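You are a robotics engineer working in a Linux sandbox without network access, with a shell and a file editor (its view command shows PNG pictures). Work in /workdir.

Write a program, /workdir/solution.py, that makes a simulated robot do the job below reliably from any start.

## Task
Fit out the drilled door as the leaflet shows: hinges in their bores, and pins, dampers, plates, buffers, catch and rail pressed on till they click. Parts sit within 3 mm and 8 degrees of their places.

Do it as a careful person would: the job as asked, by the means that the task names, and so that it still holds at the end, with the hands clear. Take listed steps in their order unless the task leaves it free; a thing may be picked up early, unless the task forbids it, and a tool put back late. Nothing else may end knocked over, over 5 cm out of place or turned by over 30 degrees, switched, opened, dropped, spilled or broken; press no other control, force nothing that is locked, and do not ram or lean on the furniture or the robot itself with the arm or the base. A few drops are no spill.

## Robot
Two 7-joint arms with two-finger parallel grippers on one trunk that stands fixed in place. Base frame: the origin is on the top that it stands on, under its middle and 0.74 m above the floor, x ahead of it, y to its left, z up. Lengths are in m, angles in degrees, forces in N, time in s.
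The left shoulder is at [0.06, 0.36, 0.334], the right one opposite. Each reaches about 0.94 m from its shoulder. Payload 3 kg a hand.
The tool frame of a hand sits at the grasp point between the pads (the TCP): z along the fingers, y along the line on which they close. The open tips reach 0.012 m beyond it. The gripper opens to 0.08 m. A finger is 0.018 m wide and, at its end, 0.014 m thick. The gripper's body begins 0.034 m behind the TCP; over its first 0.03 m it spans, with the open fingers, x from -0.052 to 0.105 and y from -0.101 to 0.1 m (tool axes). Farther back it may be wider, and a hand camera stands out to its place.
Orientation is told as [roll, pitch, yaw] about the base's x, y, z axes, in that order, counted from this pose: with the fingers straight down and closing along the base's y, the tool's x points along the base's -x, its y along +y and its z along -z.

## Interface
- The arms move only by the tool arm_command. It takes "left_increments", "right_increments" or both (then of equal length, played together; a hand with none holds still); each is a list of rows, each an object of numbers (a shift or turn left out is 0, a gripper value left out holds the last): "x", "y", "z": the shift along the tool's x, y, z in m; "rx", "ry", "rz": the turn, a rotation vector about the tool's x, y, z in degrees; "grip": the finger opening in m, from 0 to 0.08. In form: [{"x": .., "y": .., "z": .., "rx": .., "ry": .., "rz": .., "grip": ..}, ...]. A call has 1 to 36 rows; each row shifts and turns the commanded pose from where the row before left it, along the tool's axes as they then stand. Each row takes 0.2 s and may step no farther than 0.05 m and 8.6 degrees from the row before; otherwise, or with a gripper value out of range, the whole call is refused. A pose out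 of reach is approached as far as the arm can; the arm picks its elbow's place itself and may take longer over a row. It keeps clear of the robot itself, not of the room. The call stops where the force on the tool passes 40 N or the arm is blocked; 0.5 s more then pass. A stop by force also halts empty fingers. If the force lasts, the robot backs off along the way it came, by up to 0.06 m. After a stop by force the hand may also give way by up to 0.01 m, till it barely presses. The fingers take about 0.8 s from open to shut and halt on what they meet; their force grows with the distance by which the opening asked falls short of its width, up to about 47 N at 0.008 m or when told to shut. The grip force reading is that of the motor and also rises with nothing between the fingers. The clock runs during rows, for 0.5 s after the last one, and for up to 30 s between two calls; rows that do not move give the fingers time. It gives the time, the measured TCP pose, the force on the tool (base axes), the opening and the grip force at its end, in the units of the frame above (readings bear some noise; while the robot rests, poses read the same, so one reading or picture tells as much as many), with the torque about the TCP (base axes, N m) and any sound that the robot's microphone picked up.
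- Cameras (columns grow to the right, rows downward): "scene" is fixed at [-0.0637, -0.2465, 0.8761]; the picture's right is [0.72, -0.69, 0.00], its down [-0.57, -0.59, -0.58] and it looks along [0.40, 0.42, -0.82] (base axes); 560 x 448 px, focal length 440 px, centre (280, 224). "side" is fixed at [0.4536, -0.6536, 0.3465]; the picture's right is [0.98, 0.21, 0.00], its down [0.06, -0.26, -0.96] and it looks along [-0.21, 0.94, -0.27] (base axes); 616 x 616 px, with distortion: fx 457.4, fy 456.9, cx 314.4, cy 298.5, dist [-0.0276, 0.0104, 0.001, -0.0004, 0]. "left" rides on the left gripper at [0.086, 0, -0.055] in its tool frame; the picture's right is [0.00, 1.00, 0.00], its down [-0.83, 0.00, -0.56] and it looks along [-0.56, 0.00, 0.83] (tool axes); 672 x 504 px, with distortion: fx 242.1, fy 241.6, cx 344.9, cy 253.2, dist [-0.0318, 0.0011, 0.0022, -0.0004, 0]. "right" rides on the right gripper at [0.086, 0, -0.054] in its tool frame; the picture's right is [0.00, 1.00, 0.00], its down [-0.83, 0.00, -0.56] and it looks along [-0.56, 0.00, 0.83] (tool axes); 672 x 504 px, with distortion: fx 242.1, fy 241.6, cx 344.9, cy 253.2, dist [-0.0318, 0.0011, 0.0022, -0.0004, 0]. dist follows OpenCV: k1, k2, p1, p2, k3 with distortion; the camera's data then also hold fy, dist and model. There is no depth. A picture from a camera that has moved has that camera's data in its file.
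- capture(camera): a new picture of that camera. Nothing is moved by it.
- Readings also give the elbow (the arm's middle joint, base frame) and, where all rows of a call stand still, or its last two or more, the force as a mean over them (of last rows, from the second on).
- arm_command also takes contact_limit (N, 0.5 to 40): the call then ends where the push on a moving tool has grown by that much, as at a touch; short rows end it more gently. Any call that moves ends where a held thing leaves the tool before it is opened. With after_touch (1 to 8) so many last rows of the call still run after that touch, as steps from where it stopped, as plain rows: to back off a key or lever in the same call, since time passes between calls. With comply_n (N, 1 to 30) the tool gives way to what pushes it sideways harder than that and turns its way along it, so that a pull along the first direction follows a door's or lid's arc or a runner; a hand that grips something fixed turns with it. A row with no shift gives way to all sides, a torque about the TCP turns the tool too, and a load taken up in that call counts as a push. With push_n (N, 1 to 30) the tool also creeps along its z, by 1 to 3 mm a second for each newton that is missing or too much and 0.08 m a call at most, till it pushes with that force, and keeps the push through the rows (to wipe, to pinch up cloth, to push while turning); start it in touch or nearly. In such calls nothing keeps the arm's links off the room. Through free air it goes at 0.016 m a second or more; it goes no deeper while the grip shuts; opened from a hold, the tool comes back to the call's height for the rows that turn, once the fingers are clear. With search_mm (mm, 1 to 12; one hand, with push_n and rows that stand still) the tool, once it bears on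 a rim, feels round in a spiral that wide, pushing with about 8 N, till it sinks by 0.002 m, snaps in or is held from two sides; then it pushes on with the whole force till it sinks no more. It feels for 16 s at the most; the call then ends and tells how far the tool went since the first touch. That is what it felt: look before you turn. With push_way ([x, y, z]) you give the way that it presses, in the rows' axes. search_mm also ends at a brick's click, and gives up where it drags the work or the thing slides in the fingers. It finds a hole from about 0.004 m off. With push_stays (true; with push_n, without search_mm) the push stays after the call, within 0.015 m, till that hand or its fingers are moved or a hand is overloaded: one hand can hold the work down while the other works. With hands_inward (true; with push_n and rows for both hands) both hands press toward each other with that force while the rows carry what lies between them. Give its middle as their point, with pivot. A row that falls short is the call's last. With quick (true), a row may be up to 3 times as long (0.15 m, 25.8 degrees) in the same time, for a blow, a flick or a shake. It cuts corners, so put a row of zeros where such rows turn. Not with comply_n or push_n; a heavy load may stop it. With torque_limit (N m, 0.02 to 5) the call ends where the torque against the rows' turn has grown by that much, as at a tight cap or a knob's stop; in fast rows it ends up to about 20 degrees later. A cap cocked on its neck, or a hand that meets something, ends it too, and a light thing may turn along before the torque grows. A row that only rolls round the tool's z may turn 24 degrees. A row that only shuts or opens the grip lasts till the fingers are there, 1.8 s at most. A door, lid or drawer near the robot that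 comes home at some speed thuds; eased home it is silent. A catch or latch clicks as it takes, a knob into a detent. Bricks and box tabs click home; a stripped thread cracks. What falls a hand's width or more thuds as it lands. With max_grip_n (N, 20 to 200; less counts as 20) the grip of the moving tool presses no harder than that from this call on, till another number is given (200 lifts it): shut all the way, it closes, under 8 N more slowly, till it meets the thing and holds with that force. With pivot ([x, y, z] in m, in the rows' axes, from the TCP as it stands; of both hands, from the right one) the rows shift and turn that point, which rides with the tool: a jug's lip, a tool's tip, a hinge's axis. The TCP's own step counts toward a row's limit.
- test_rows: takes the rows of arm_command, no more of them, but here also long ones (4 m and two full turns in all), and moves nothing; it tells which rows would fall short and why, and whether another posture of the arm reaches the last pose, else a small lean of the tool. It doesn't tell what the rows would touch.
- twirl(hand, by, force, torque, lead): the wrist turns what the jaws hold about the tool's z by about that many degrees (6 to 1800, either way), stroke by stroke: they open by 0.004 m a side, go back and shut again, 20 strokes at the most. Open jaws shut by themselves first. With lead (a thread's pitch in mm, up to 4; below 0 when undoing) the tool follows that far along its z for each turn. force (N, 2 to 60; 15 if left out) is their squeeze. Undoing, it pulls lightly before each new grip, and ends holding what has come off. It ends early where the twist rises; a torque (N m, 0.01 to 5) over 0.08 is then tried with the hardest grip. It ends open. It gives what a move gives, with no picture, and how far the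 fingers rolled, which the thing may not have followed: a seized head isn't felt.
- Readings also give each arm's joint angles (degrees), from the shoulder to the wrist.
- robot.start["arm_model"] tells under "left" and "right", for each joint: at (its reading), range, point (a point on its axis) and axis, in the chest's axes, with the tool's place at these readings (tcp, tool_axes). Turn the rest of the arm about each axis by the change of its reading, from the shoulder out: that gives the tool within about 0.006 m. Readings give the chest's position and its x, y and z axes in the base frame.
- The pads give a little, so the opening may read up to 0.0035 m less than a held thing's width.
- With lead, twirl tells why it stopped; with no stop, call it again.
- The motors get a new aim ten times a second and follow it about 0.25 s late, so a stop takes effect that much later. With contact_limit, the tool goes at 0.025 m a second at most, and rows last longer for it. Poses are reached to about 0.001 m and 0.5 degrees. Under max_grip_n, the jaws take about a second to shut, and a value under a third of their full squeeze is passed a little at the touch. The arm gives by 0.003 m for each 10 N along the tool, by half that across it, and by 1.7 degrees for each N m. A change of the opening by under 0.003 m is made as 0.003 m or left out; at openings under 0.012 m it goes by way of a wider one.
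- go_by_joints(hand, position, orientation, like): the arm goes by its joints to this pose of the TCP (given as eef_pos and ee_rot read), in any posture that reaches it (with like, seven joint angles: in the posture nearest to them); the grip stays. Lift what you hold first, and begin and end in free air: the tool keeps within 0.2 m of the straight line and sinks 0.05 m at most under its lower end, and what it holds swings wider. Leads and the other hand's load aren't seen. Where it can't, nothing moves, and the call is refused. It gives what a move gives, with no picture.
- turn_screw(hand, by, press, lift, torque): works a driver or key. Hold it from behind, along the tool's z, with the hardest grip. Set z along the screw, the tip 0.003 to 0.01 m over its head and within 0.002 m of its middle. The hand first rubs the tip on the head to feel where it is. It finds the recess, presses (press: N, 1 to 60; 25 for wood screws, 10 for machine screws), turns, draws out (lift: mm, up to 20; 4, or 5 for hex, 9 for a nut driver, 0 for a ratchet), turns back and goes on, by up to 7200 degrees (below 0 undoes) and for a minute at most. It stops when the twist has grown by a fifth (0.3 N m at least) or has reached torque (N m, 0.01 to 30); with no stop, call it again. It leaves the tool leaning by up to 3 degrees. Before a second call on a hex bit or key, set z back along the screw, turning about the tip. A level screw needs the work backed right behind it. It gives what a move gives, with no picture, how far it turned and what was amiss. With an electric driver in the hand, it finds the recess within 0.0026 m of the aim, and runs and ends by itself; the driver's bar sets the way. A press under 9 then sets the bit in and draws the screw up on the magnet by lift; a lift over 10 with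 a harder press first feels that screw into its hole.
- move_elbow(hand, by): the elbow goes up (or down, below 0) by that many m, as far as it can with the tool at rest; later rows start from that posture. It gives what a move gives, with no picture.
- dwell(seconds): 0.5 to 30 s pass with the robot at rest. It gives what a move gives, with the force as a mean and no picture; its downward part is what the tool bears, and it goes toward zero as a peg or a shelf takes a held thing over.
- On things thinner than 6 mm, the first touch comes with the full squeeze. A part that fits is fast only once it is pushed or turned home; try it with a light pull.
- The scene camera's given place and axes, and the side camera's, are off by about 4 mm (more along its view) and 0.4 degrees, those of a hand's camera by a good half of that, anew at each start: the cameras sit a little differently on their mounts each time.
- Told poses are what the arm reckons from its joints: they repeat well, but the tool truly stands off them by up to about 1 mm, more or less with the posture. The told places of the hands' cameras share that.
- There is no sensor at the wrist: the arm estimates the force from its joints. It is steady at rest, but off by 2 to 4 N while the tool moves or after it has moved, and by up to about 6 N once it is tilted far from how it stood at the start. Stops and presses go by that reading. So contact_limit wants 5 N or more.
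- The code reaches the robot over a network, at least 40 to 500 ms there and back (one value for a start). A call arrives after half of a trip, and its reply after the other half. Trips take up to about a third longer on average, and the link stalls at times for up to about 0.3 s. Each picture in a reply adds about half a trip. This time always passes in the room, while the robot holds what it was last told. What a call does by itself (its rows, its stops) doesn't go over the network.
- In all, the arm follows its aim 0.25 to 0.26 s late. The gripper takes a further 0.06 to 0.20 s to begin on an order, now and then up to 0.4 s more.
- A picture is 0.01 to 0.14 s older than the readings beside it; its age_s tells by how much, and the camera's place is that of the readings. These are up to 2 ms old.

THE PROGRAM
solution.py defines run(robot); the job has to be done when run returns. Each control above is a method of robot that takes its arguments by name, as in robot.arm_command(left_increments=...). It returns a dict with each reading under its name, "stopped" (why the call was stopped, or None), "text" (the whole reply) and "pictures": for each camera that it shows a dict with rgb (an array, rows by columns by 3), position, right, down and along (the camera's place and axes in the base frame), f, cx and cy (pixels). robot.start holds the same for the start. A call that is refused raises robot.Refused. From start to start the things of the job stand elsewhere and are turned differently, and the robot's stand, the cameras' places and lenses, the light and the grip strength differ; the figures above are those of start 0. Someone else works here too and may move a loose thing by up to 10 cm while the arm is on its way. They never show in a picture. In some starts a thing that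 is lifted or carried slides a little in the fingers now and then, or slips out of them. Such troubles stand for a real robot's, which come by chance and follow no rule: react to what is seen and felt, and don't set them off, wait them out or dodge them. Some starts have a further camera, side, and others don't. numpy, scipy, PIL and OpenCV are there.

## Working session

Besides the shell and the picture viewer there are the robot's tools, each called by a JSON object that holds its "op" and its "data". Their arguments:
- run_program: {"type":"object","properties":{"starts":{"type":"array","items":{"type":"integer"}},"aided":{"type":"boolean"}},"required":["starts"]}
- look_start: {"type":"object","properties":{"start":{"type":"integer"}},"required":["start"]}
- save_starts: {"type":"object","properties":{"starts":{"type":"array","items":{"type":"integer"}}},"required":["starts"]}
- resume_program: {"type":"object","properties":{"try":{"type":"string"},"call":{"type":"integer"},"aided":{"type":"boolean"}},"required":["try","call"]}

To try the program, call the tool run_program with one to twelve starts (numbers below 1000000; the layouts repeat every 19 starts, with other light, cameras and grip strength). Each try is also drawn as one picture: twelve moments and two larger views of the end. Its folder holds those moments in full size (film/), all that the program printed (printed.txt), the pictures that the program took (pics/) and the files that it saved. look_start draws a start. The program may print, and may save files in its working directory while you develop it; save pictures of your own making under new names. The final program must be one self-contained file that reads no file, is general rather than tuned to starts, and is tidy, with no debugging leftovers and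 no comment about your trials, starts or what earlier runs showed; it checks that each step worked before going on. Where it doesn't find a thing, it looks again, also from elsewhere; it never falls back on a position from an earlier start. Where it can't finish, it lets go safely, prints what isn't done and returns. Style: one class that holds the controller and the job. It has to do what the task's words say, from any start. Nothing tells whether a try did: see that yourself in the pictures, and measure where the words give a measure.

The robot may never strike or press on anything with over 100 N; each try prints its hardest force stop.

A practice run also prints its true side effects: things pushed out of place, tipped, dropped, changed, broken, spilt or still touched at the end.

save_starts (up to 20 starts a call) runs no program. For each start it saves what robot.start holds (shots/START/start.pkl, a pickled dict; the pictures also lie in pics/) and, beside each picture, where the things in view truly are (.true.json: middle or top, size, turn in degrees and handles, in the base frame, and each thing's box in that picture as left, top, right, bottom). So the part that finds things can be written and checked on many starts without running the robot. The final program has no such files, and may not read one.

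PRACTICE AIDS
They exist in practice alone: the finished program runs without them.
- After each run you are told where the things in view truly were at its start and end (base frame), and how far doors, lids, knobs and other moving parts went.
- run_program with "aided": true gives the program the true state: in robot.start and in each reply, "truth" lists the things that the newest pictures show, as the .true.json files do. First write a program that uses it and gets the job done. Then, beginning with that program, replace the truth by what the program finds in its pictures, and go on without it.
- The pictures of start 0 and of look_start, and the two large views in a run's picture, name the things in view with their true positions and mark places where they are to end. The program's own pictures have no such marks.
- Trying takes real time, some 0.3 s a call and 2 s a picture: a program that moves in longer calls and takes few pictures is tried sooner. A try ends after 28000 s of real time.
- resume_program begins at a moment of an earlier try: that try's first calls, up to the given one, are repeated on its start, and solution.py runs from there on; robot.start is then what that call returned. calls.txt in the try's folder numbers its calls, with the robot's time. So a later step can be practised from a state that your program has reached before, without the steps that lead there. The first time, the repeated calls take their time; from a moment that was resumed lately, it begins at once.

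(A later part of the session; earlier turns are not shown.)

```bash
cd /workdir; sed -n 1,520p dev/src/d_ctl.py
```

```text
from c_vis import *

# ---------------------------------------------------------------- the controller and the job

MOST_ROWS = 36
STAND_OFF, HOVER = 35, 14
SIDEWAYS_GIVE = 0.15
HOPS = put(turn(Z, np.array([0, 180, 60, 240, 120, 300])), [2.3 * Y])[:, 0]


def ceiling(height):
    """The space under a height, for the arms to keep out of while it is not known what stands there."""
    return box(0, 900, -1000, 1000, 0, height)


def tilt(poses):
    """How far the tools point away from straight down."""
    return np.degrees(np.arccos(np.clip(-poses[..., 2, 2], -1, 1)))


def crowding(gap, least, scale):
    """The cost of coming this close to something."""
    return np.where(gap > least, 3 * np.exp((least - np.maximum(gap, least)) / scale), np.inf)


def centre(thing):
    return put(thing.pose, thing.shape.middle)


def solids_of(thing):
    return place(thing.pose, thing.shape.solids)


def gap_between(one, other):
    return clearance(solids_of(one), solids_of(other))


class DoorFitter:
    def __init__(self, robot):
        self.robot = robot
        self.random = np.random.default_rng(0)
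        self.arms, self.fixed = [], [TABLE, *TRUNK]
        for name, model in robot.start["arm_model"].items():
            sign = np.sign(model["axis"][0][2])
            shoulder = 1000 * np.add(robot.start["chest position"], model["point"][1])
            self.arms.append(Record(name=name, signs=np.array([sign, 1] * 3 + [sign]), limits=np.array(model["range"]),
                                    shoulder=shoulder, side=np.sign(shoulder[1]), correction=np.eye(4), load=None,
                                    parked=np.array([-45, -30, 0, 141, 0, 69, 0.0]), refused=[], balks=0))
            foot = shift(shoulder * [1, 1, 0])
            self.fixed += [cylinder(66, 0, 280, foot), cylinder(98, 0, 150, foot),
                           box(-160, -40, -95, 95, 0, 120, foot)]
        self.unknown = ceiling(290)
        self.board = self.door = self.leaflet = self.door_in_overview = None
        self.parts, self.mislaid, self.doubts = [], [], []
        self.seats = [Record(shape=form, pose=pose, part=None, done=False, steps=0, misses=0) for form, pose in SEATS]
        self.door_in_doubt = False
        self.clicks = self.snags = 0
        self.note(robot.start)

    # ------------------------------------------------------------ what is where

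    def things(self, *but):
        return [thing for thing in (self.board, self.door, self.leaflet, *self.parts)
                if thing and not any(thing is one for one in but)]

    def scenery(self, *but):
        return np.concatenate([self.fixed] + [solids_of(thing) for thing in self.things(*but)])

    def supports(self):
        return np.concatenate([[TABLE], solids_of(self.board), solids_of(self.door)])

    def on_board(self, door_pose):
        return at(z=self.board.pose[2, 3] + DOOR_THICKNESS - door_pose[2, 3]) @ door_pose

    def other(self, arm):
        return self.arms[arm is self.arms[0]]

    def body(self, arm):
        upper, lower, _ = arm_solids(arm, arm.joints)
        return np.concatenate([upper, lower, place(arm.pose, hand_solids(arm.opening))])

    def add_part(self, form, pose, score):
        self.parts.append(Record(shape=form, pose=pose, rating=score, seat=None, tries=0, moves=0))
        self.log("found", form.name, centre(self.parts[-1]), score)
        return self.parts[-1]

    def relocate(self, thing, pose):
        for part in self.parts if thing is self.door else ():
            if part.seat:
                part.pose = pose @ inv(thing.pose) @ part.pose
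        thing.pose = pose

    def lose(self, part):
        """Forgets a part and marks the place for a new look."""
        self.parts = [one for one in self.parts if one is not part]
        self.mislaid.append(centre(part) * [1, 1, 0])
        self.unseat(part)

    def unseat(self, part):
        if part.seat:
            part.seat.part, part.seat.done, part.seat = None, False, None

    def note(self, reply):
        for arm in self.arms:
            roll, pitch, yaw = reply[arm.name + "_ee_rot"]
            pose = (shift(1000 * np.array(reply[arm.name + "_eef_pos"]))
                    @ turn(Z, yaw) @ turn(Y, pitch) @ turn(X, roll) @ DOWN)
            if arm.load:
                arm.load.pose = pose @ inv(arm.pose) @ arm.load.pose
            arm.pose = pose
            arm.joints = np.array(reply[arm.name + "_joint angles"])
            arm.opening = 1000 * reply[arm.name + "_finger_gap"]
            arm.force = np.array(reply[arm.name + "_contact_force"])
        self.clicks += sum(row.count("snap") + row.count("click") for row in reply["text"].splitlines()
                           if row.startswith("heard"))
        for arm in self.arms:
            if arm.load and arm.opening < 1.5:
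                part, arm.load = arm.load, None
                self.lose(part)
                raise Setback("the %s has slipped away" % part.shape.name)
        return reply

    # ------------------------------------------------------------ moving

    def command(self, arm, rows, **options):
        return self.note(self.robot.arm_command(**{arm.name + "_increments": rows}, **options))

    def glide(self, arm, goal, step=15, **options):
        """Moves the tool in a straight line; tells whether the move ran to its end."""
        change = inv(arm.pose) @ goal
        spin = turn_vector(change)
        count = min(int(max(norm(change[:3, 3]) / step, norm(spin) / 6)) + 1, MOST_ROWS)
        rows = [dict(zip(("x", "y", "z", "rx", "ry", "rz"),
                         np.r_[put(turn(spin, -i / count), change[:3, 3]) / 1000 / count, spin / count].tolist()))
                for i in range(count)]
        return not self.command(arm, rows, **options)["stopped"]

    def shun(self, arm, joints):
        """Notes a posture that the arm will not take."""
        arm.refused = arm.refused[-5:] + [joints]

    def steer(self, arm, goal):
        """Brings the tool precisely to a pose close by, through free air."""
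        for tolerance in 0.4, 0.6, 0.8:
            self.glide(arm, goal)
            if norm((arm.pose - goal)[:2, 3]) < tolerance:
                return
        if norm((arm.pose - goal)[:3, 3]) > 2:
            self.shun(arm, arm.joints)
            raise Setback("the hand does not get where it should")

    def lift(self, arm, height):
        if height > 0:
            self.glide(arm, at(z=height) @ arm.pose)

    def grip(self, arm, opening):
        self.command(arm, [{"grip": float(min(opening, 80)) / 1000}])

    def spread(self, arm):
        """Opens the fingers out of the camera's view, well above the table."""
        if arm.opening < 70 and not arm.load:
            self.lift(arm, 115 - arm.pose[2, 3])
            self.grip(arm, 80)

    def carried(self, arm):
        """The solids of the hand and its load, in the tool's frame."""
        load = [place(inv(arm.pose) @ arm.load.pose, arm.load.shape.solids)] if arm.load else []
        return np.concatenate([hand_solids(arm.opening), *load])

    def gateway(self, arm, pose, like, rise=0):
        """Where a free, straight way up from a tool pose leaves the low space, and the joint angles there."""
        carried = self.carried(arm)
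        if not rise and not 0 < -clearance(place(pose, carried), self.unknown) < 150:
            return pose, None
        slants = np.vstack([Z, unit(Z / 10 - pose[:3, 2]), (turn(Z, np.arange(0, 360, 45)) @ turn(Y, 20))[:, :3, 2],
                            unit(Z + self.random.uniform(-1, 1, (60, 3)) * [1, 1, 0])])
        spins = self.random.normal(0, 14, slants.shape) * (np.arange(len(slants)) >= 10)[:, None]
        depth = -clearance(place(pose @ turn(spins), carried), self.unknown)
        moves = slants * (np.clip(depth, rise, 160)[:, None] + 4) / np.maximum(slants[:, 2:], 0.55)
        trails = shift(np.linspace(0, moves, 9, axis=1)) @ pose @ turn(np.linspace(0, spins, 9, axis=1))
        gaps = clearance(place(trails, carried), [*self.scenery(arm.load), *self.body(self.other(arm))])
        joints, cost = best_postures(arm, trails[:, -1], like, pull=0.03)
        cost += (3 * np.exp(-gaps[:, 1:].min(1) / 4) + 3 * np.exp(-gaps[:, -1] / 8) + 5 * (1 - slants[:, 2])
                 + norm(spins, axis=1) / 12 + spins.any(1))
        return trails[cost.argmin(), -1], joints[cost.argmin()] if np.isfinite(cost.min()) else None

    def room(self, arm, joints):
        """The clearance of the arm and its load at each of these joint angles: from things and from the unknown."""
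        upper, lower, tool = arm_solids(arm, joints)
        lower, partner = np.concatenate([lower, place(tool, self.carried(arm))], 1), self.body(self.other(arm))
        known = clearance(lower, np.concatenate([self.scenery(arm.load), partner]))
        return np.array([np.minimum(known, clearance(upper, [*partner, *TRUNK]) + 8), clearance(lower, self.unknown)])

    def passable(self, arm, start, end):
        """Whether the direct way keeps well clear of things, and leaves and enters the low space steeply."""
        joints = np.linspace(start, end, int(abs(end - start).max() / 1.5) + 4)
        if any(abs(joints[3:] - refused).max(1).min() < min(8, abs(start - refused).max()) for refused in arm.refused):
            return False
        if arm.balks < 2 and slackness(joints).min() < min(slackness(start) - 2, slackness(end) - 2, 17):
            return False
        spots, room = arm_frames(arm, joints)[-1][:, :2, 3], self.room(arm, joints)
        needed = [room[:, [i]] + [norm(joints - joints[i], axis=1) / 2, 2 * norm(spots - spots[i], axis=1) - 30]
                  for i in (0, -1)]
        return (room > np.minimum(np.minimum(*needed), [[20 - 4 * arm.balks], [0]]) - 1.5).all()

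    def peril(self, arm, joints):
        """Roughly the odds that the load would roll off the table if it fell at each of these joint angles."""
        if not arm.load:
            return np.zeros(joints.shape[:-1])
        spots = arm_frames(arm, joints)[-1][..., :3, 3]
        inside = (TABLE_TOP - abs(spots - self.board.pose[:3, 3])[..., :2]).min(-1)
        return np.exp(-np.maximum(inside, 0) / np.maximum(0.4 * spots[..., 2], 1))

    def waypoints(self, arm, ends):
        """Free postures that could lie on a way between two others."""
        tools = arm_frames(arm, ends)[-1]
        raised = combine(shift(np.outer([25, 50, 80, 120, 200], Z)), tools)
        backed = (tools @ shift(np.outer([40, 100], -Z))[:, None]).reshape(-1, 4, 4)
        spots = self.random.uniform([250, -350, 120], [480, 350, 400], (60, 3)) + arm.shoulder * Y / 2
        aloft = shift(spots) @ turn(Z, self.random.uniform(-150, 150, 60)) @ DOWN
        between = np.linspace(*ends, 7)[1:-1].repeat(8, 0) + self.random.normal(0, 8, (40, 7))
        arched = arm_frames(arm, between)[-1]
        arched[:, 2, 3] = np.maximum(arched[:, 2, 3], self.random.uniform(130, 330, 40))
        nodes, cost = best_postures(arm, np.concatenate([raised, backed, aloft, arched]),
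                                    np.concatenate([np.tile(ends, (37, 1)), between]), pull=0.05)
        nodes = nodes[np.isfinite(cost) & (slackness(nodes) > 17)]
        bent = np.concatenate([nodes[:10], np.linspace(*ends, 9)])
        bent = bent[(bent[:, 5] < 20) & (abs(bent[:, 4]) > 60)]
        bent[:, 5] = 20
        nodes = np.concatenate([nodes, bent])
        if arm.load:
            low = self.random.permutation(np.linspace(*ends, 5000)) + self.random.normal(0, 22, (5000, 7))
            low = low[(arm_frames(arm, low)[-1][:, 2, 3] > 105) & (self.peril(arm, low) < 0.012)
                      & (strain_of(arm, low) < 8) & (slackness(low) > 17)]
            nodes = np.concatenate([nodes, low[:200]])
        return nodes[(self.room(arm, nodes).T > [10, 0]).all(1)]

    def route(self, arm, goal):
        """Joint angles to pass through on a free way to the goal, or None. A load is kept low over the table."""
        ends = np.array([arm.joints, goal])
        peril = self.peril(arm, np.linspace(*ends, 9))
        if peril.mean() < peril[[0, -1]].mean() + 0.004 and self.passable(arm, *ends):
            return [goal]
        nodes = np.concatenate([ends, self.waypoints(arm, ends)])
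        heights = arm_frames(arm, nodes)[-1][:, 2, 3]
        toll = np.minimum(10 * strain_of(arm, nodes), 200) + heights / (4 if arm.load else 20)
        toll[1] = 0
        queue, reached = [(0, 0, [0])], set()
        while queue:
            _, spent, path = heapq.heappop(queue)
            if path[-1] in reached or len(path) > 1 and not self.passable(arm, *nodes[path[-2:]]):
                continue
            if path[-1] == 1:
                return list(nodes[path[1:]])
            reached.add(path[-1])
            peril = self.peril(arm, np.linspace(nodes[path[-1]], nodes, 7)).mean(0)
            totals = spent + norm(nodes - nodes[path[-1]], axis=1) * (1 + 60 * peril) + toll
            for i in set(range(len(nodes))) - reached if len(path) < 6 else ():
                heapq.heappush(queue, (totals[i] + norm(nodes[i] - goal), totals[i], path + [i]))

    def swing(self, arm, goal):
        """Goes straight to these joint angles in short legs; tells whether it arrived."""
        for joints in np.linspace(arm.joints, goal, int(abs(goal - arm.joints)[:6].max() / 55) + 2)[1:]:
            tool = arm_frames(arm, joints)[-1]
            angles = Rotation.from_matrix((tool @ DOWN)[:3, :3]).as_euler("xyz", degrees=True)
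            try:
                reply = self.note(self.robot.go_by_joints(hand=arm.name, position=(tool[:3, 3] / 1000).tolist(),
                                                          orientation=angles.tolist(), like=joints.tolist()))
            except self.robot.Refused:
                self.shun(arm, joints)
                return False
            if reply["stopped"] or abs(arm.joints - joints).max() > 40:
                return False
        return True

    def travel(self, arm, goal):
        """Goes to these joint angles round all that is known; tells whether it arrived."""
        way_out, joints = self.gateway(arm, arm.pose, arm.joints, rise=50 * (arm.balks == 3 and arm.pose[2, 3] < 360))
        if joints is not None:
            self.glide(arm, way_out, step=20)
        route = self.route(arm, goal)
        arrived = bool(route) and all(self.swing(arm, joints) for joints in route)
        arm.balks = 0 if arrived else arm.balks % 3 + 1
        return arrived

    def go_above(self, arm, pose, like=None):
        """Goes to where the straight way down to a pose begins; tells whether any of that way is left."""
        for _ in range(3):
            joints, cost = best_postures(arm, pose[None], *((arm.joints, 0) if like is None else (like, 0.1)))
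            entry = self.gateway(arm, pose, joints[0])[1]
            if np.isfinite(cost[0]) and self.travel(arm, joints[0] if entry is None else entry):
                return entry is not None
        raise Setback("no free way for the %s arm" % arm.name)

    def go_to(self, arm, pose, like=None):
        if self.go_above(arm, pose, like) and not self.glide(arm, pose):
            self.shun(arm, arm.joints)
            raise Setback("the %s hand is stopped on its way" % arm.name)

    def go_near(self, arm, pose, like):
        """Goes straight to a pose if that is a short, free way, and else through the open space."""
        change = inv(arm.pose) @ pose
        trail = arm.pose @ shift(np.linspace(0, change[:3, 3], 12)) @ turn(np.linspace(0, turn_vector(change), 12))
        gaps = clearance(place(trail, self.carried(arm)), self.scenery(arm.load))
        if norm(change[:3, 3]) > 110 or abs(like - arm.joints).max() > 50 or gaps.min() < min(gaps[0], gaps[-1], 6) - 1:
            self.go_to(arm, pose, like)
        else:
            self.glide(arm, pose)

    def park(self, arm):
        if abs(arm.joints - arm.parked).max() > 10:
            self.go_to(arm, arm_frames(arm, arm.parked)[-1], arm.parked)

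    def make_room(self, arm):
        """Parks the other arm; if this one bars its way, this one goes first."""
        try:
            self.park(self.other(arm))
        except Setback:
            self.park(arm)
            self.park(self.other(arm))

    # ------------------------------------------------------------ looking

    def capture(self, arm):
        picture = self.robot.capture(camera=arm.name)["pictures"][arm.name]
        own = self.body(arm)
        own = own[norm(own[:, :3, 3] - put(arm.pose, CAMERA[:3, 3]), axis=1) > 50]
        return make_view(picture, arm.correction, np.concatenate([own, self.body(self.other(arm))]))

    def observe(self, arm, points, distance, count, target=None):
        """Takes pictures that show the points from about that distance and from different sides."""
        screens = np.concatenate([self.scenery(target), self.body(self.other(arm))])
        views, draw, size = [], self.random.uniform, 300
        while len(views) < count and size < 3000:
            tools = turn(Z, draw(-180, 180, size)) @ DOWN @ turn(Y, draw(-25, 45, size)) @ turn(X, draw(-20, 20, size))
            bearing = unit(np.c_[draw(-0.5, 0.5, size), draw(-0.45, 0.1, size), np.ones(size)])
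            aim = put(CAMERA, bearing * distance * draw(0.9, 1.1 + size / 3000, (size, 1)))
            tools = shift(self.random.choice(points, size)) @ tools @ shift(-aim)
            hands = place(tools, hand_solids(arm.opening))
            tools = tools[(clearance(hands, screens) >= 20) & (clearance(hands, self.unknown) > 2)]
            joints, cost = best_postures(arm, tools, arm.joints, pull=0.008)
            local = put(inv(tools @ CAMERA), points)
            worth = (abs(local[..., 0]) < 1.1 * local[..., 2]) & (abs(local[..., 1] / local[..., 2] + 0.35) < 0.55)
            worth = worth * np.minimum(1, distance / norm(local, axis=2)) ** 2
            eyes = (tools @ CAMERA)[:, None, :3, 3] + 0 * points
            for view in views:
                alike = (unit(eyes - points) * unit(view.pose[:3, 3] - points)).sum(2)
                near = np.minimum(1, distance / norm(view.pose[:3, 3] - points, axis=1)) ** 2
                worth *= 1 - in_sight(view, points, screens) * near * (0.4 + 0.55 * np.exp(4 * (alike - 1)))
            for i in np.nonzero(np.isfinite(cost))[0]:
                worth[i] *= ~blocked(points, eyes[i], screens)
            cost -= 3 * np.log(worth.mean(1) + 1e-9)
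            order = np.argsort(cost)[:40]
            order = order[cost[order] < 40]
            if any(self.travel(arm, joints[i]) for i in order[self.room(arm, joints[order])[0] > 12][:4]):
                views.append(self.capture(arm))
            else:
                size *= 3
        if not views:
            raise Setback("no place to look from")
        return views

    def close_views(self, arm, part, count):
        """Pictures of a part from near by, without the edges of other things."""
        views = self.observe(arm, centre(part) + grid(6, 6, 6).reshape(-1, 3)[::2] + 3 * Z, 150, count, part)
        return [self.single_out(part, view) for view in views]

    def single_out(self, part, view):
        """The view without the edges of other things, but for those of fitted parts that the part sits on."""
        bearers = [one for one in self.parts if one.seat and gap_between(one, part) < 2]
        return without(view, self.things(part, *bearers), self.scenery())

    def refit(self, thing, views, slack=(3, 3, 0.3, 0.02, 0.02, 1), sigmas=(4, 3, 2, 1.5, 1, 0.8), frame=None):
        """Corrects a thing's pose by these views; tells whether they agree that it is there.

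        The door is also tried from its pose in the last overview, so that close looks cannot lead it astray.
        """
        starts = [thing.pose]
        if thing is self.door:
            starts = [self.on_board(pose) for pose in (thing.pose, self.door_in_overview)]
        fits = [fit(thing.shape, start, views, self.scenery(thing), slack, sigmas, frame) for start in starts]
        pose, matched, visible = max(
            fits, key=lambda found: found[1] / (found[2] + 1) - 0.05 * (found[0] - starts[0])[2, 3] ** 2)
        self.log("refit", thing.shape.name, (pose - thing.pose)[:3, 3], turn_vector(pose @ inv(thing.pose)), matched, visible)
        if matched < (0.45 if thing is self.door else 0.3) * (visible - 20):
            return False
        self.relocate(thing, pose)
        return True

    def find_workplace(self):
        """Finds the board, the door and the leaflet from above."""
        for arm in self.arms:
            self.lift(arm, 350 - arm.pose[2, 3])
        views = []
        for x, y in ((330, 150), (390, 0), (360, 300)):
            for arm in self.arms:
                self.make_room(arm)
                self.go_to(arm, at(x, y * arm.side, 380) @ DOWN)
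                views.append(self.capture(arm))
            board = locate(BOARD, at(310, 0, 9), (72, 336), views, ())
            door = locate(DOOR, board[0] @ at(z=DOOR_THICKNESS), (48, 48), views, ())
            leaflet = locate(LEAFLET, board[0] @ at(170, 0, -9), (72, 120), views, ())
            self.log("workplace", [(pose[:3, 3], turn_vector(pose)[2].round(1), round(share, 2)) for pose, share in (board, door, leaflet)])
            if min(board[1], door[1], leaflet[1]) > 0.3:
                self.board, self.door, self.leaflet = (Record(shape=form, pose=found[0]) for form, found in (
                    (BOARD, board), (DOOR, door), (LEAFLET, leaflet)))
                self.unknown = ceiling(88)
                self.fixed += [box(-400, 600, 650 * side, 1100 * side, -9, 150, board[0]) for side in (1, -1)]
                return
        raise Setback("the door is not to be seen")

    def calibrate(self, arm):
        """Learns how the camera sits on the hand, by turning the hand above the door."""
        self.make_room(arm)
        poses = combine(self.door.pose, shift(grid(20, 90, 20) + 105 * Z), turn(Z, np.arange(0, 360, 45)), DOWN)
        joints, cost = best_postures(arm, poses, arm.joints, pull=0)
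        turns = np.repeat(joints[np.argsort(cost)[:60], None], 4, 1)
        turns[..., 6] = arm.limits[6].mean() + np.array([-130, -45, 45, 130])
        room = self.room(arm, turns.reshape(-1, 7))[0].reshape(-1, 4)
        views = [self.capture(arm) for joints in turns[(room > 15).sum(1).argmax()]
                 if self.room(arm, joints[None])[0, 0] > 15 and self.travel(arm, joints)]
        pose, matched, visible = fit(DOOR, self.door.pose, views, self.scenery(self.door), (20, 20, 0.001, 0.2, 0.2, 5),
                                     (6, 5, 4, 3, 2, 1.5, 1, 1, 0.8, 0.8), calibrate=True)
        if len(views) < 3 or matched < 0.4 * visible:
            raise Setback("the %s camera cannot be calibrated" % arm.name)
        arm.correction = inv(views[0].told) @ views[0].pose
        self.door.pose = self.door_in_overview = shift(pose[:3, 3]) @ turn(Z, turn_vector(pose)[2])
        self.log("calibrated", len(views), matched / visible, pose[:3, 3], turn_vector(pose), arm.correction[:3, 3], turn_vector(arm.correction) * 10)

    def survey(self, arm, middle, reach, count):
        """Looks over an area afresh and notes the loose parts in it."""
        self.make_room(arm)
        self.spread(arm)
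        points = grid(*reach, 3) + middle
        points[..., 2] = floor(points.reshape(-1, 3), self.supports()).reshape(points.shape[:2]) + 7
        ground = clearance(place(shift(points), [cylinder(1, 0, 1)]),
                           [*self.fixed[1:], *solids_of(self.leaflet)], 8.0) > 6
        views = self.observe(arm, points[::14, ::14][ground[::14, ::14]] + 15 * Z, 250, count)
        for thing in self.board, self.door, self.leaflet:
            self.refit(thing, views, (3, 3, 0.001, 0.001, 0.001, 1))
        self.door_in_overview = self.door.pose
        self.parts = [part for part in self.parts
                      if part.seat or (abs(centre(part) - middle)[:2] > np.subtract(reach, 15)).any()]
        if not any(part.shape is RAIL for part in self.parts):
            self.find_rail(views, points[8::16, 8::16][ground[8::16, 8::16]])
        screens = self.scenery()
        views = [without(view, self.things(), screens) for view in views]
        for rated, form, pose in discover(points, ground, views, self.supports(), screens):
            if all(clearance(place(pose, form.solids), solids_of(part)) > -1 for part in self.parts):
                self.add_part(form, pose, rated)

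    def find_rail(self, views, spots):
        """Looks for the rail in its rack, and else lying about the spots."""
        rail = self.add_part(RAIL, self.board.pose @ at(0, -315, 5) @ turn(Z, 90), 0)
        if self.refit(rail, views, (1, 1, 0.5, 1, 1, 0.5)):
            return
        self.parts.pop()
        screens = self.scenery()
        views = [without(view, self.things(), screens) for view in views]
        readings = [reading for spot in spots if (best := clearest(views, spot, screens, 2))
                    for reading in recognise([RAIL], spot, best, self.supports(), screens, 32, coarse=4)]
        readings = [self.scan_rail(pose, clearest(views, put(pose, RAIL.middle), screens, 4) or views, screens)
                    for _, _, pose in sorted(readings, key=lambda reading: -reading[0])[:4]]
        rated, pose = max(readings, key=lambda reading: reading[0], default=(0, None))
        if rated > 1.5 * RAIL.evidence:
            self.add_part(RAIL, settled(RAIL, pose), rated)

    def scan_rail(self, guess, views, screens):
        frame = shift(put(guess, RAIL.middle)) @ turn(Z, np.degrees(np.arctan2(guess[1, 1], guess[0, 1])))
        return scan(RAIL, guess, frame, (4, 4, 1.5, 4, 2, 3), views, screens, self.random)

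    def survey_table(self):
        for arm in self.arms:
            self.survey(arm, put(self.board.pose, [15, 275 * arm.side, 0]), (315, 300), 7)

    def handiest(self, spot):
        """The arm that is best placed to look at a spot; after setbacks, at times the other one."""
        arm = min(self.arms, key=lambda arm: abs(norm((spot - arm.shoulder)[:2]) - 450))
        return self.other(arm) if self.snags % 4 == 3 else arm

    def look_round(self):
        """Looks afresh at the place from which a part has gone."""
        spot = self.mislaid[-1]
        self.survey(self.handiest(spot), spot, (140, 140), 4)
        self.doubts.append(self.mislaid.pop())

    def find_door(self, arm):
        """Finds the door again from above."""
        self.make_room(arm)
        views = self.observe(arm, put(self.door.pose, grid(110, 170, 55).reshape(-1, 3) + 2 * Z), 260, 3)
        if not self.refit(self.door, views, (5, 5, 0.001, 0.001, 0.001, 2)):
            pose, share = locate(DOOR, self.on_board(self.door.pose), (120, 120), views, ())
            if share < 0.3:
                raise Setback("the door is not to be seen")
            self.relocate(self.door, pose)
        self.door_in_overview, self.door_in_doubt = self.door.pose, False
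        for seat in self.seats:
            if seat.shape is HINGE and seat.part and not self.pinned(seat):
                self.check_hinge(seat.part, views)

    def pinned(self, cup):
        return any(seat.part and seat.shape is PIN and norm((seat.pose - cup.pose)[:3, 3]) < 40 for seat in self.seats)

    def check_hinge(self, part, views):
        """A hinge that has turned or risen in its bore counts as loose again."""
        poses = combine(part.pose, shift(np.outer([0, 5, 10], Z)), turn(Z, np.arange(-30, 31, 5)))
        scores = sweep(HINGE, poses, np.zeros((1, 3)), views, self.scenery(part), 2)
        pose = fit(HINGE, poses[scores.argmax()], views, self.scenery(part), (1, 1, 2, 3, 3, 5))[0]
        error = inv(part.pose) @ pose
        self.log("hinge off by", error[:3, 3], turn_vector(error))
        if error[2, 3] > 3 or abs(turn_vector(error)[2]) > 4:
            part.pose = pose
            self.unseat(part)

    def examine(self, part):
        """What the thing at a part's place is and how it lies, seen from close by; None if there is nothing."""
        arm = self.handiest(centre(part))
        self.make_room(arm)
        self.spread(arm)
        views, form = self.close_views(arm, part, 3), part.shape
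```

```bash
cd /workdir; sed -n 520,800p dev/src/d_ctl.py
```

```text
        views, form = self.close_views(arm, part, 3), part.shape
        if form is RAIL:
            rated, pose = self.scan_rail(part.pose, views, self.scenery(part))
        else:
            rated, form, pose = recognise(SMALL_PARTS, centre(part), views, self.supports(), self.scenery(part),
                                          hints=[(form, part.pose), (form, part.pose @ form.flip)])[0]
        self.log("inspect", part.shape.name, form.name, rated, pose[2, 2], put(pose, form.middle))
        if rated > form.evidence:
            return rated, form, settled(form, pose, Z / 2 + part.pose[:3, 2] * (part.shape is form))

    def inspect(self, part):
        """Makes sure of a loose part before it is taken."""
        reading = self.examine(part)
        if not reading:
            self.lose(part)
            raise Setback("the %s is not where it was" % part.shape.name)
        expected = part.shape
        part.rating, part.shape, part.pose = reading
        if part.shape is not expected:
            raise Setback("that is no %s" % expected.name)

    # ------------------------------------------------------------ planning

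    def ways(self, arm, poses, grasps, part, rise, least=0.4, pull=0):
        """For each grasp, the easiest of the part's poses to use it at: cost, pose and joint angles.

        The hand has to be free to rise by so much and to back off along its fingers.
        """
        obstacles = self.scenery(part)
        tools, which = combine(poses, grasps["pose"]), np.tile(np.arange(len(grasps)), len(poses))
        alive = np.nonzero((tilt(tools) < 50) & (abs(tools[:, 2, 1]) < (0.6 if arm.load else 0.45)))[0]
        hands = hands_of(grasps)
        snug = clearance(place(tools[alive], hands[which[alive]]), obstacles, 4.0)
        alive, snug = alive[snug > least], snug[snug > least]
        tools, which = tools[alive], which[alive]
        gap = np.min([clearance(place(moved, hands[which]), obstacles, 7.0) for moved in (
            at(z=4) @ tools, at(z=rise / 2) @ tools, at(z=rise) @ tools, tools @ at(z=-STAND_OFF / 2),
            tools @ at(z=-STAND_OFF))], 0)
        joints, strain = best_postures(arm, tools, arm.joints, pull)
        for moved in at(z=rise) @ tools, tools @ at(z=-STAND_OFF):
            strain = np.clip(best_postures(arm, moved, joints, 0.02)[1] - 2, strain, strain + 12)
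        strain += blocked(tools[:, :3, 3] + 2 * Z, (tools @ at(z=-STAND_OFF / 2) @ CAMERA)[:, :3, 3], obstacles)
        partner = grown(arm_solids(self.other(arm), self.other(arm).parked)[0], 9)
        limbs = np.concatenate([arm_solids(arm, joints)[1], place(tools, PALM[-1:])], 1)
        strain += crowding(np.minimum(clearance(limbs, [*obstacles, *partner], 40.0),
                                      clearance(place(at(z=50), limbs), partner, 40.0)), 5, 10)
        found = Record(cost=np.full((len(poses), len(grasps)), np.inf), joints=np.zeros((len(poses), len(grasps), 7)))
        found.joints.reshape(-1, 7)[alive] = joints
        found.cost.flat[alive] = (grasps["cost"][which] + (tilt(tools) / 35) ** 2 + crowding(gap, least, 1.5) + strain
                                  + crowding(snug, least, 1) / 2 + self.random.uniform(0, self.snags % 12, len(alive)))
        best = found.cost.argmin(0), np.arange(len(grasps))
        return Record(cost=found.cost[best], poses=poses[best[0]], joints=found.joints[best])

    def target(self, seat):
        return self.door.pose @ seat.pose

    def fitting_costs(self, arm, part, seat):
        """How hard it is to fit the part with each of its grasps."""
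        form = part.shape
        cost, fitting = np.full(len(form.grasps), np.inf), form.grasps["use"] == FITTING
        if form is seat.shape:
            cost[fitting] = self.ways(arm, self.target(seat) @ form.symmetry, form.grasps[fitting], part,
                                      form.travel + HOVER).cost
        return cost

    def meeting(self, giver, part, grasp, onward):
        """How to pass a part held by this grasp to the other hand, given the onward costs of that hand's grasps."""
        form, taker, draw = part.shape, self.other(giver), self.random.integers
        choices = np.repeat(np.argsort(onward)[:80], len(form.symmetry))
        choices = self.random.permutation(choices[np.isfinite(onward[choices])])[:500]
        takes = form.grasps[choices]
        takes["pose"] = form.symmetry[draw(len(form.symmetry), size=len(takes))] @ takes["pose"]
        hands = hands_of(takes, 4)
        giving = place(grasp["pose"], hand_solids(grasp["width"]))
        leaving = place(grasp["pose"] @ shift([0 * Z, -15 * Z]), hand_solids(grasp["width"] + SPREAD)).reshape(-1, 4, 4)
        gap = np.minimum(clearance(place(takes["pose"] @ at(z=-15), hands), giving, 8.0),
                         clearance(place(takes["pose"], hands), [*giving, *leaving], 8.0))
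        cost = onward[choices] + crowding(gap, 1.2, 2)
        if not np.isfinite(cost).any():
            return Record(cost=np.inf)
        k = self.random.choice(np.argsort(cost)[:min(25, np.isfinite(cost).sum())], 4000)
        spots = self.random.uniform([230, -120, 110], [400, 120, 220], (4000, 3))
        poses = shift(spots) @ turn(Rotation.random(4000, self.random).as_rotvec(degrees=True))
        gives, gets = poses @ grasp["pose"], poses @ takes["pose"][k]
        cost = (cost[k] + (tilt(gives) / 70) ** 2 + (tilt(gets) / 70) ** 2 + spots[:, 2] / 200
                + giver.side * (gives[:, 1, 2] - gets[:, 1, 2]) + 1.5)
        i = np.argsort(cost)[:400]
        (give_joints, give_strain), (get_joints, get_strain) = (
            best_postures(arm, tools[i], arm.joints, pull=0) for arm, tools in ((giver, gives), (taker, gets)))
        cost, plans = cost[i] + give_strain + get_strain, [Record(cost=np.inf)]
        for j in np.argsort(cost)[:min(40, np.isfinite(cost).sum())]:
            limbs = [np.concatenate(arm_solids(arm, joints[j])[:2])
                     for arm, joints in ((giver, give_joints), (taker, get_joints))]
            palms = [place(tools[i[j]], PALM) for tools in (gives, gets)]
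            gap = min(clearance(limbs[0], [*limbs[1], *palms[1]], 60.0), clearance(limbs[1], palms[0], 60.0),
                      clearance(np.concatenate([limbs[0][3:], limbs[1][3:], *palms]), self.scenery(part), 60.0),
                      clearance(np.concatenate(palms), self.unknown, 60.0) + 25)
            plans.append(Record(cost=cost[j] + crowding(gap, 20, 15), pose=poses[i[j]], grasp=takes[k[i[j]]],
                                give_joints=give_joints[j], get_joints=get_joints[j]))
        return min(plans, key=lambda plan: plan.cost)

    def drags(self, part):
        """Plans to draw or roll a part under the fingertips to where there is more room round it."""
        edges, obstacles = put(part.pose, part.shape.edges[:, :3]), self.scenery(part)
        top = edges[edges[:, 2] > edges[:, 2].max() - 1].mean(0)
        pulls, below = put(turn(Z, np.arange(0, 360, 10)), [30 * X])[:, 0], floor(top[None], self.supports())
        moved = place(shift(0.5 * pulls + 3 * Z) @ part.pose, part.shape.solids)
        higher = [solid for solid in obstacles if solid[2, 3] + solid[3, 2] > below + 1]
        leeway = (clearance(moved, self.fixed[1:], 120.0) / 2 + clearance(moved, higher, 25.0)
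                  - abs(pulls @ part.pose[:3, 2]) * (part.shape.shaft > 0) / 10)
        plans, left = [], leeway + self.random.uniform(0, 1 + 3 * self.doubt(part), len(pulls))
        for _ in range(3):
            i = left.argmax()
            left[pulls @ pulls[i] > 0.9 * 30 ** 2] = -np.inf
            trails = inv(part.pose) @ strokes(top + Z, pulls[i], obstacles, self.random)
            lengths = norm(trails[-1] - trails[0], axis=(1, 2))
            for arm in self.arms:
                ways = [self.ways(arm, part.pose[None], listed(poses, 0, 0, 0), part, 30) for poses in trails]
                cost = np.max([way.cost for way in ways], 0) - lengths / 10 + (leeway.max() - leeway[i]) / 2
                j = cost.argmin()
                plans.append(Record(cost=cost[j] + 34 - 4 * part.tries + 2 * self.doubt(part), arm=arm, use=DRAGGING,
                                    grasp=listed(trails[0], 0, 0, 0)[j], joints=ways[0].joints[j],
                                    pull=lengths[j] * unit(pulls[i])))
        return plans

    def plan(self, part, seat):
        """Which arm takes a loose part and how: to fit it, to pass it on, or to bring it into the open."""
        form, plans = part.shape, []
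        onward = {arm.name: self.fitting_costs(arm, part, seat) for arm in self.arms}

        def picks(arm, poses, grasps):
            ways = self.ways(arm, poses, grasps, part, 60)
            grasps = grasps.copy()
            grasps["pose"] = inv(part.pose) @ ways.poses @ grasps["pose"]
            return ways.cost, grasps, ways.joints

        def consider(i, use, rest):
            plans.append(Record(cost=cost[i] + rest, arm=arm, grasp=grasps[i], use=use, joints=joints[i]))

        for arm in self.arms:
            cost, grasps, joints = picks(arm, part.pose @ form.symmetry, form.grasps)
            direct = (cost + onward[arm.name]).argmin()
            consider(direct, FITTING, onward[arm.name][direct])
            consider(cost.argmin(), MOVING, 17 + 10 * part.moves)
            left, theirs = cost.copy(), onward[self.other(arm).name]
            left[grasps["use"] == FITTING] += 2
            for _ in range(8):
                i = left.argmin()
                if left[i] + theirs.min() + 5 < min(plan.cost for plan in plans):
                    consider(i, PASSING, 2 + self.meeting(arm, part, grasps[i], theirs).cost)
                left += 2 * (norm(form.grasps["pose"] - form.grasps["pose"][i], axis=(1, 2)) < 8)
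                left[i] = np.inf
        for good_enough in 20, 27, 34:
            if min(plan.cost for plan in plans) > good_enough:
                tight = tight_grasps(form, part.pose, self.scenery(part), self.random)
                for arm in self.arms:
                    cost, grasps, joints = picks(arm, part.pose[None], tight)
                    consider(cost.argmin(), MOVING, 18 + 10 * part.moves)
        if min(plan.cost for plan in plans) > 35 - 4 * part.tries:
            plans += self.drags(part)
        self.log("plans", form.name, [(p.arm.name[0], "MPFD"[p.use], round(float(p.cost), 1)) for p in plans if p.cost < 99])
        best = min(plans, key=lambda plan: plan.cost)
        if not np.isfinite(best.cost):
            raise Setback("no way to take the %s" % form.name)
        return best

    # ------------------------------------------------------------ handling

    def held(self, arm):
        """The grasp by which the arm holds its load now."""
        grasp = np.array([arm.grasp])
        grasp["pose"] = inv(arm.load.pose) @ arm.pose
        return grasp

    def approach(self, arm, part, grasp, joints):
        """Brings the open fingers to a part, after a last look at it; gives by what pose they miss it."""
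        hold = grasp["pose"]
        self.grip(arm, grasp["opening"])
        self.go_to(arm, part.pose @ hold @ at(z=-STAND_OFF), joints)
        before = centre(part)
        view = self.single_out(part, self.capture(arm))
        seen = self.refit(part, [view], (0.5, 0.5, 0.3, 0.3, 0.3, 1), (3, 2, 1.5, 1, 0.8))
        if not seen or norm(centre(part) - before) > 3.5:
            raise Setback("the %s has been moved" % part.shape.name)
        self.steer(arm, part.pose @ hold @ at(z=-14))
        self.glide(arm, part.pose @ hold @ at(z=0 if grasp["width"] else 5), step=2, contact_limit=6)
        self.log("reached", (inv(part.pose @ hold) @ arm.pose)[:3, 3], turn_vector(inv(part.pose @ hold) @ arm.pose))
        return inv(part.pose @ hold) @ arm.pose

    def take(self, arm, part, grasp, joints):
        """Closes the fingers on a part."""
        miss = self.approach(arm, part, grasp, joints)
        if norm(miss[:3, 3]) < 3.5:
            self.grip(arm, 0)
        error = arm.opening - grasp["width"] + 0.5
        if error > 2 or error < (0.4 * -grasp["width"] - 2 if grasp["use"] == MOVING else -3):
            self.withdraw(arm, grasp["opening"])
            raise Setback("the fingers do not close on the %s" % part.shape.name)
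        part.pose = arm.pose @ inv(grasp["pose"] @ shift(miss[:3, 3] * [1, 0, 1]) @ turn(turn_vector(miss) * Y))
        arm.load, arm.grasp = part, grasp

    def withdraw(self, arm, opening=None):
        """Lets go and backs off."""
        arm.load = None
        self.grip(arm, opening or arm.opening + SPREAD + 0.5)
        self.glide(arm, arm.pose @ at(z=-STAND_OFF), step=12)

    def drag(self, arm, part, plan):
        """Draws or rolls a part along under the shut fingertips."""
        self.approach(arm, part, plan.grasp, plan.joints)
        self.glide(arm, shift(plan.pull) @ arm.pose, step=1.2, push_n=8, push_way=(-arm.pose[2, :3]).tolist())
        self.glide(arm, arm.pose @ at(z=-STAND_OFF), step=8)
        self.lose(part)

    def doubt(self, part):
        """How often a part has been lost sight of at this part's place."""
        return sum(norm((centre(part) - spot)[:2]) < 8 for spot in self.doubts)

    def choose(self, seat):
        """The loose part to take next: one that bars the seat, else one well seen, not hemmed in, or on the door."""
        home = Record(shape=seat.shape, pose=self.target(seat))
        loose = [part for part in self.parts if not part.seat]
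        loose = ([part for part in loose if gap_between(part, home) < 8]
                 or [part for part in loose if part.shape is seat.shape])

        def promise(part):
            near = [norm(centre(one) - centre(part)) for one in loose]
            on_door = (abs(put(inv(self.door.pose), centre(part)))[:2] < [110, 180]).all()
            return (min(part.rating / part.shape.radius, 3) - part.tries - self.doubt(part)
                    - np.exp(-np.divide(near, 25)).sum() + 2 * on_door)

        return max(loose, key=promise, default=None)

    def fetch(self, seat):
        """Picks up a part for the seat."""
        part = self.choose(seat)
        if not part or part.tries > 3:
            self.survey_table()
            raise Setback("no %s within reach" % seat.shape.name)
        try:
            self.inspect(part)
            self.compare(part)
            plan = self.plan(part, seat)
            self.make_room(plan.arm)
            if plan.use == DRAGGING:
                return self.drag(plan.arm, part, plan)
            self.take(plan.arm, part, plan.grasp, plan.joints)
        except Setback:
            part.tries += 1
            raise
        part.next = plan.use
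        self.glide(plan.arm, at(z=max(30, part.shape.travel + 8)) @ plan.arm.pose, step=5)

    def place_load(self, arm, views, leeway):
        """Finds how the load sits between the pads; tells whether the views show it. One view can only confirm it."""
        part, screens = arm.load, self.scenery(arm.load)
        if part.shape is RAIL:
            return self.place_rail(arm, views)
        form = HELD_PLATE if part.shape is PLATE else part.shape
        pinch, angles = arm.pose @ at(z=5), np.arange(-24, 25, 6)
        poses = pinch @ turn(Y, angles) @ inv(pinch) @ part.pose
        shifts = grid(9, 9, 1.5).reshape(-1, 3) @ arm.pose[:3, [0, 2, 1]].T
        scores = sweep(form, poses, shifts, views, screens, 1.5)
        scores -= 0.15 * abs(angles)[:, None] + 0.5 * norm(shifts, axis=1)
        i, j = np.unravel_index(scores.argmax(), scores.shape)
        fits = [fit(form, pose, views, screens, leeway, frame=pinch)[0]
                for pose in (part.pose, shift(shifts[j]) @ poses[i], part.pose @ form.flip)]
        ratings = np.array([rating(form, pose, views, screens) for pose in fits])
        ratings -= [0, 4, 12 + 100 * (form is HELD_PLATE)]
        self.log("load", form.name, len(views), ratings, shifts[j], angles[i], (fits[ratings.argmax()] - part.pose)[:3, 3], turn_vector(fits[ratings.argmax()] @ inv(part.pose)))
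        best = fits[ratings.argmax()]
        stray = norm(put(best, form.edges[:, :3]) - put(fits[0], form.edges[:, :3]), axis=1).max()
        seen = ratings.max() > form.evidence * 2 / 3 and (len(views) > 1 or stray < 2.5)
        if seen:
            part.pose = best
        return seen

    def place_rail(self, arm, views):
        """Finds how the rail sits between the pads, in which its round bar also rolls."""
        part, along = arm.load, put(inv(arm.load.pose), arm.pose[:3, 3])[1]
        if len(views) == 1 and abs(along) < 15:
```

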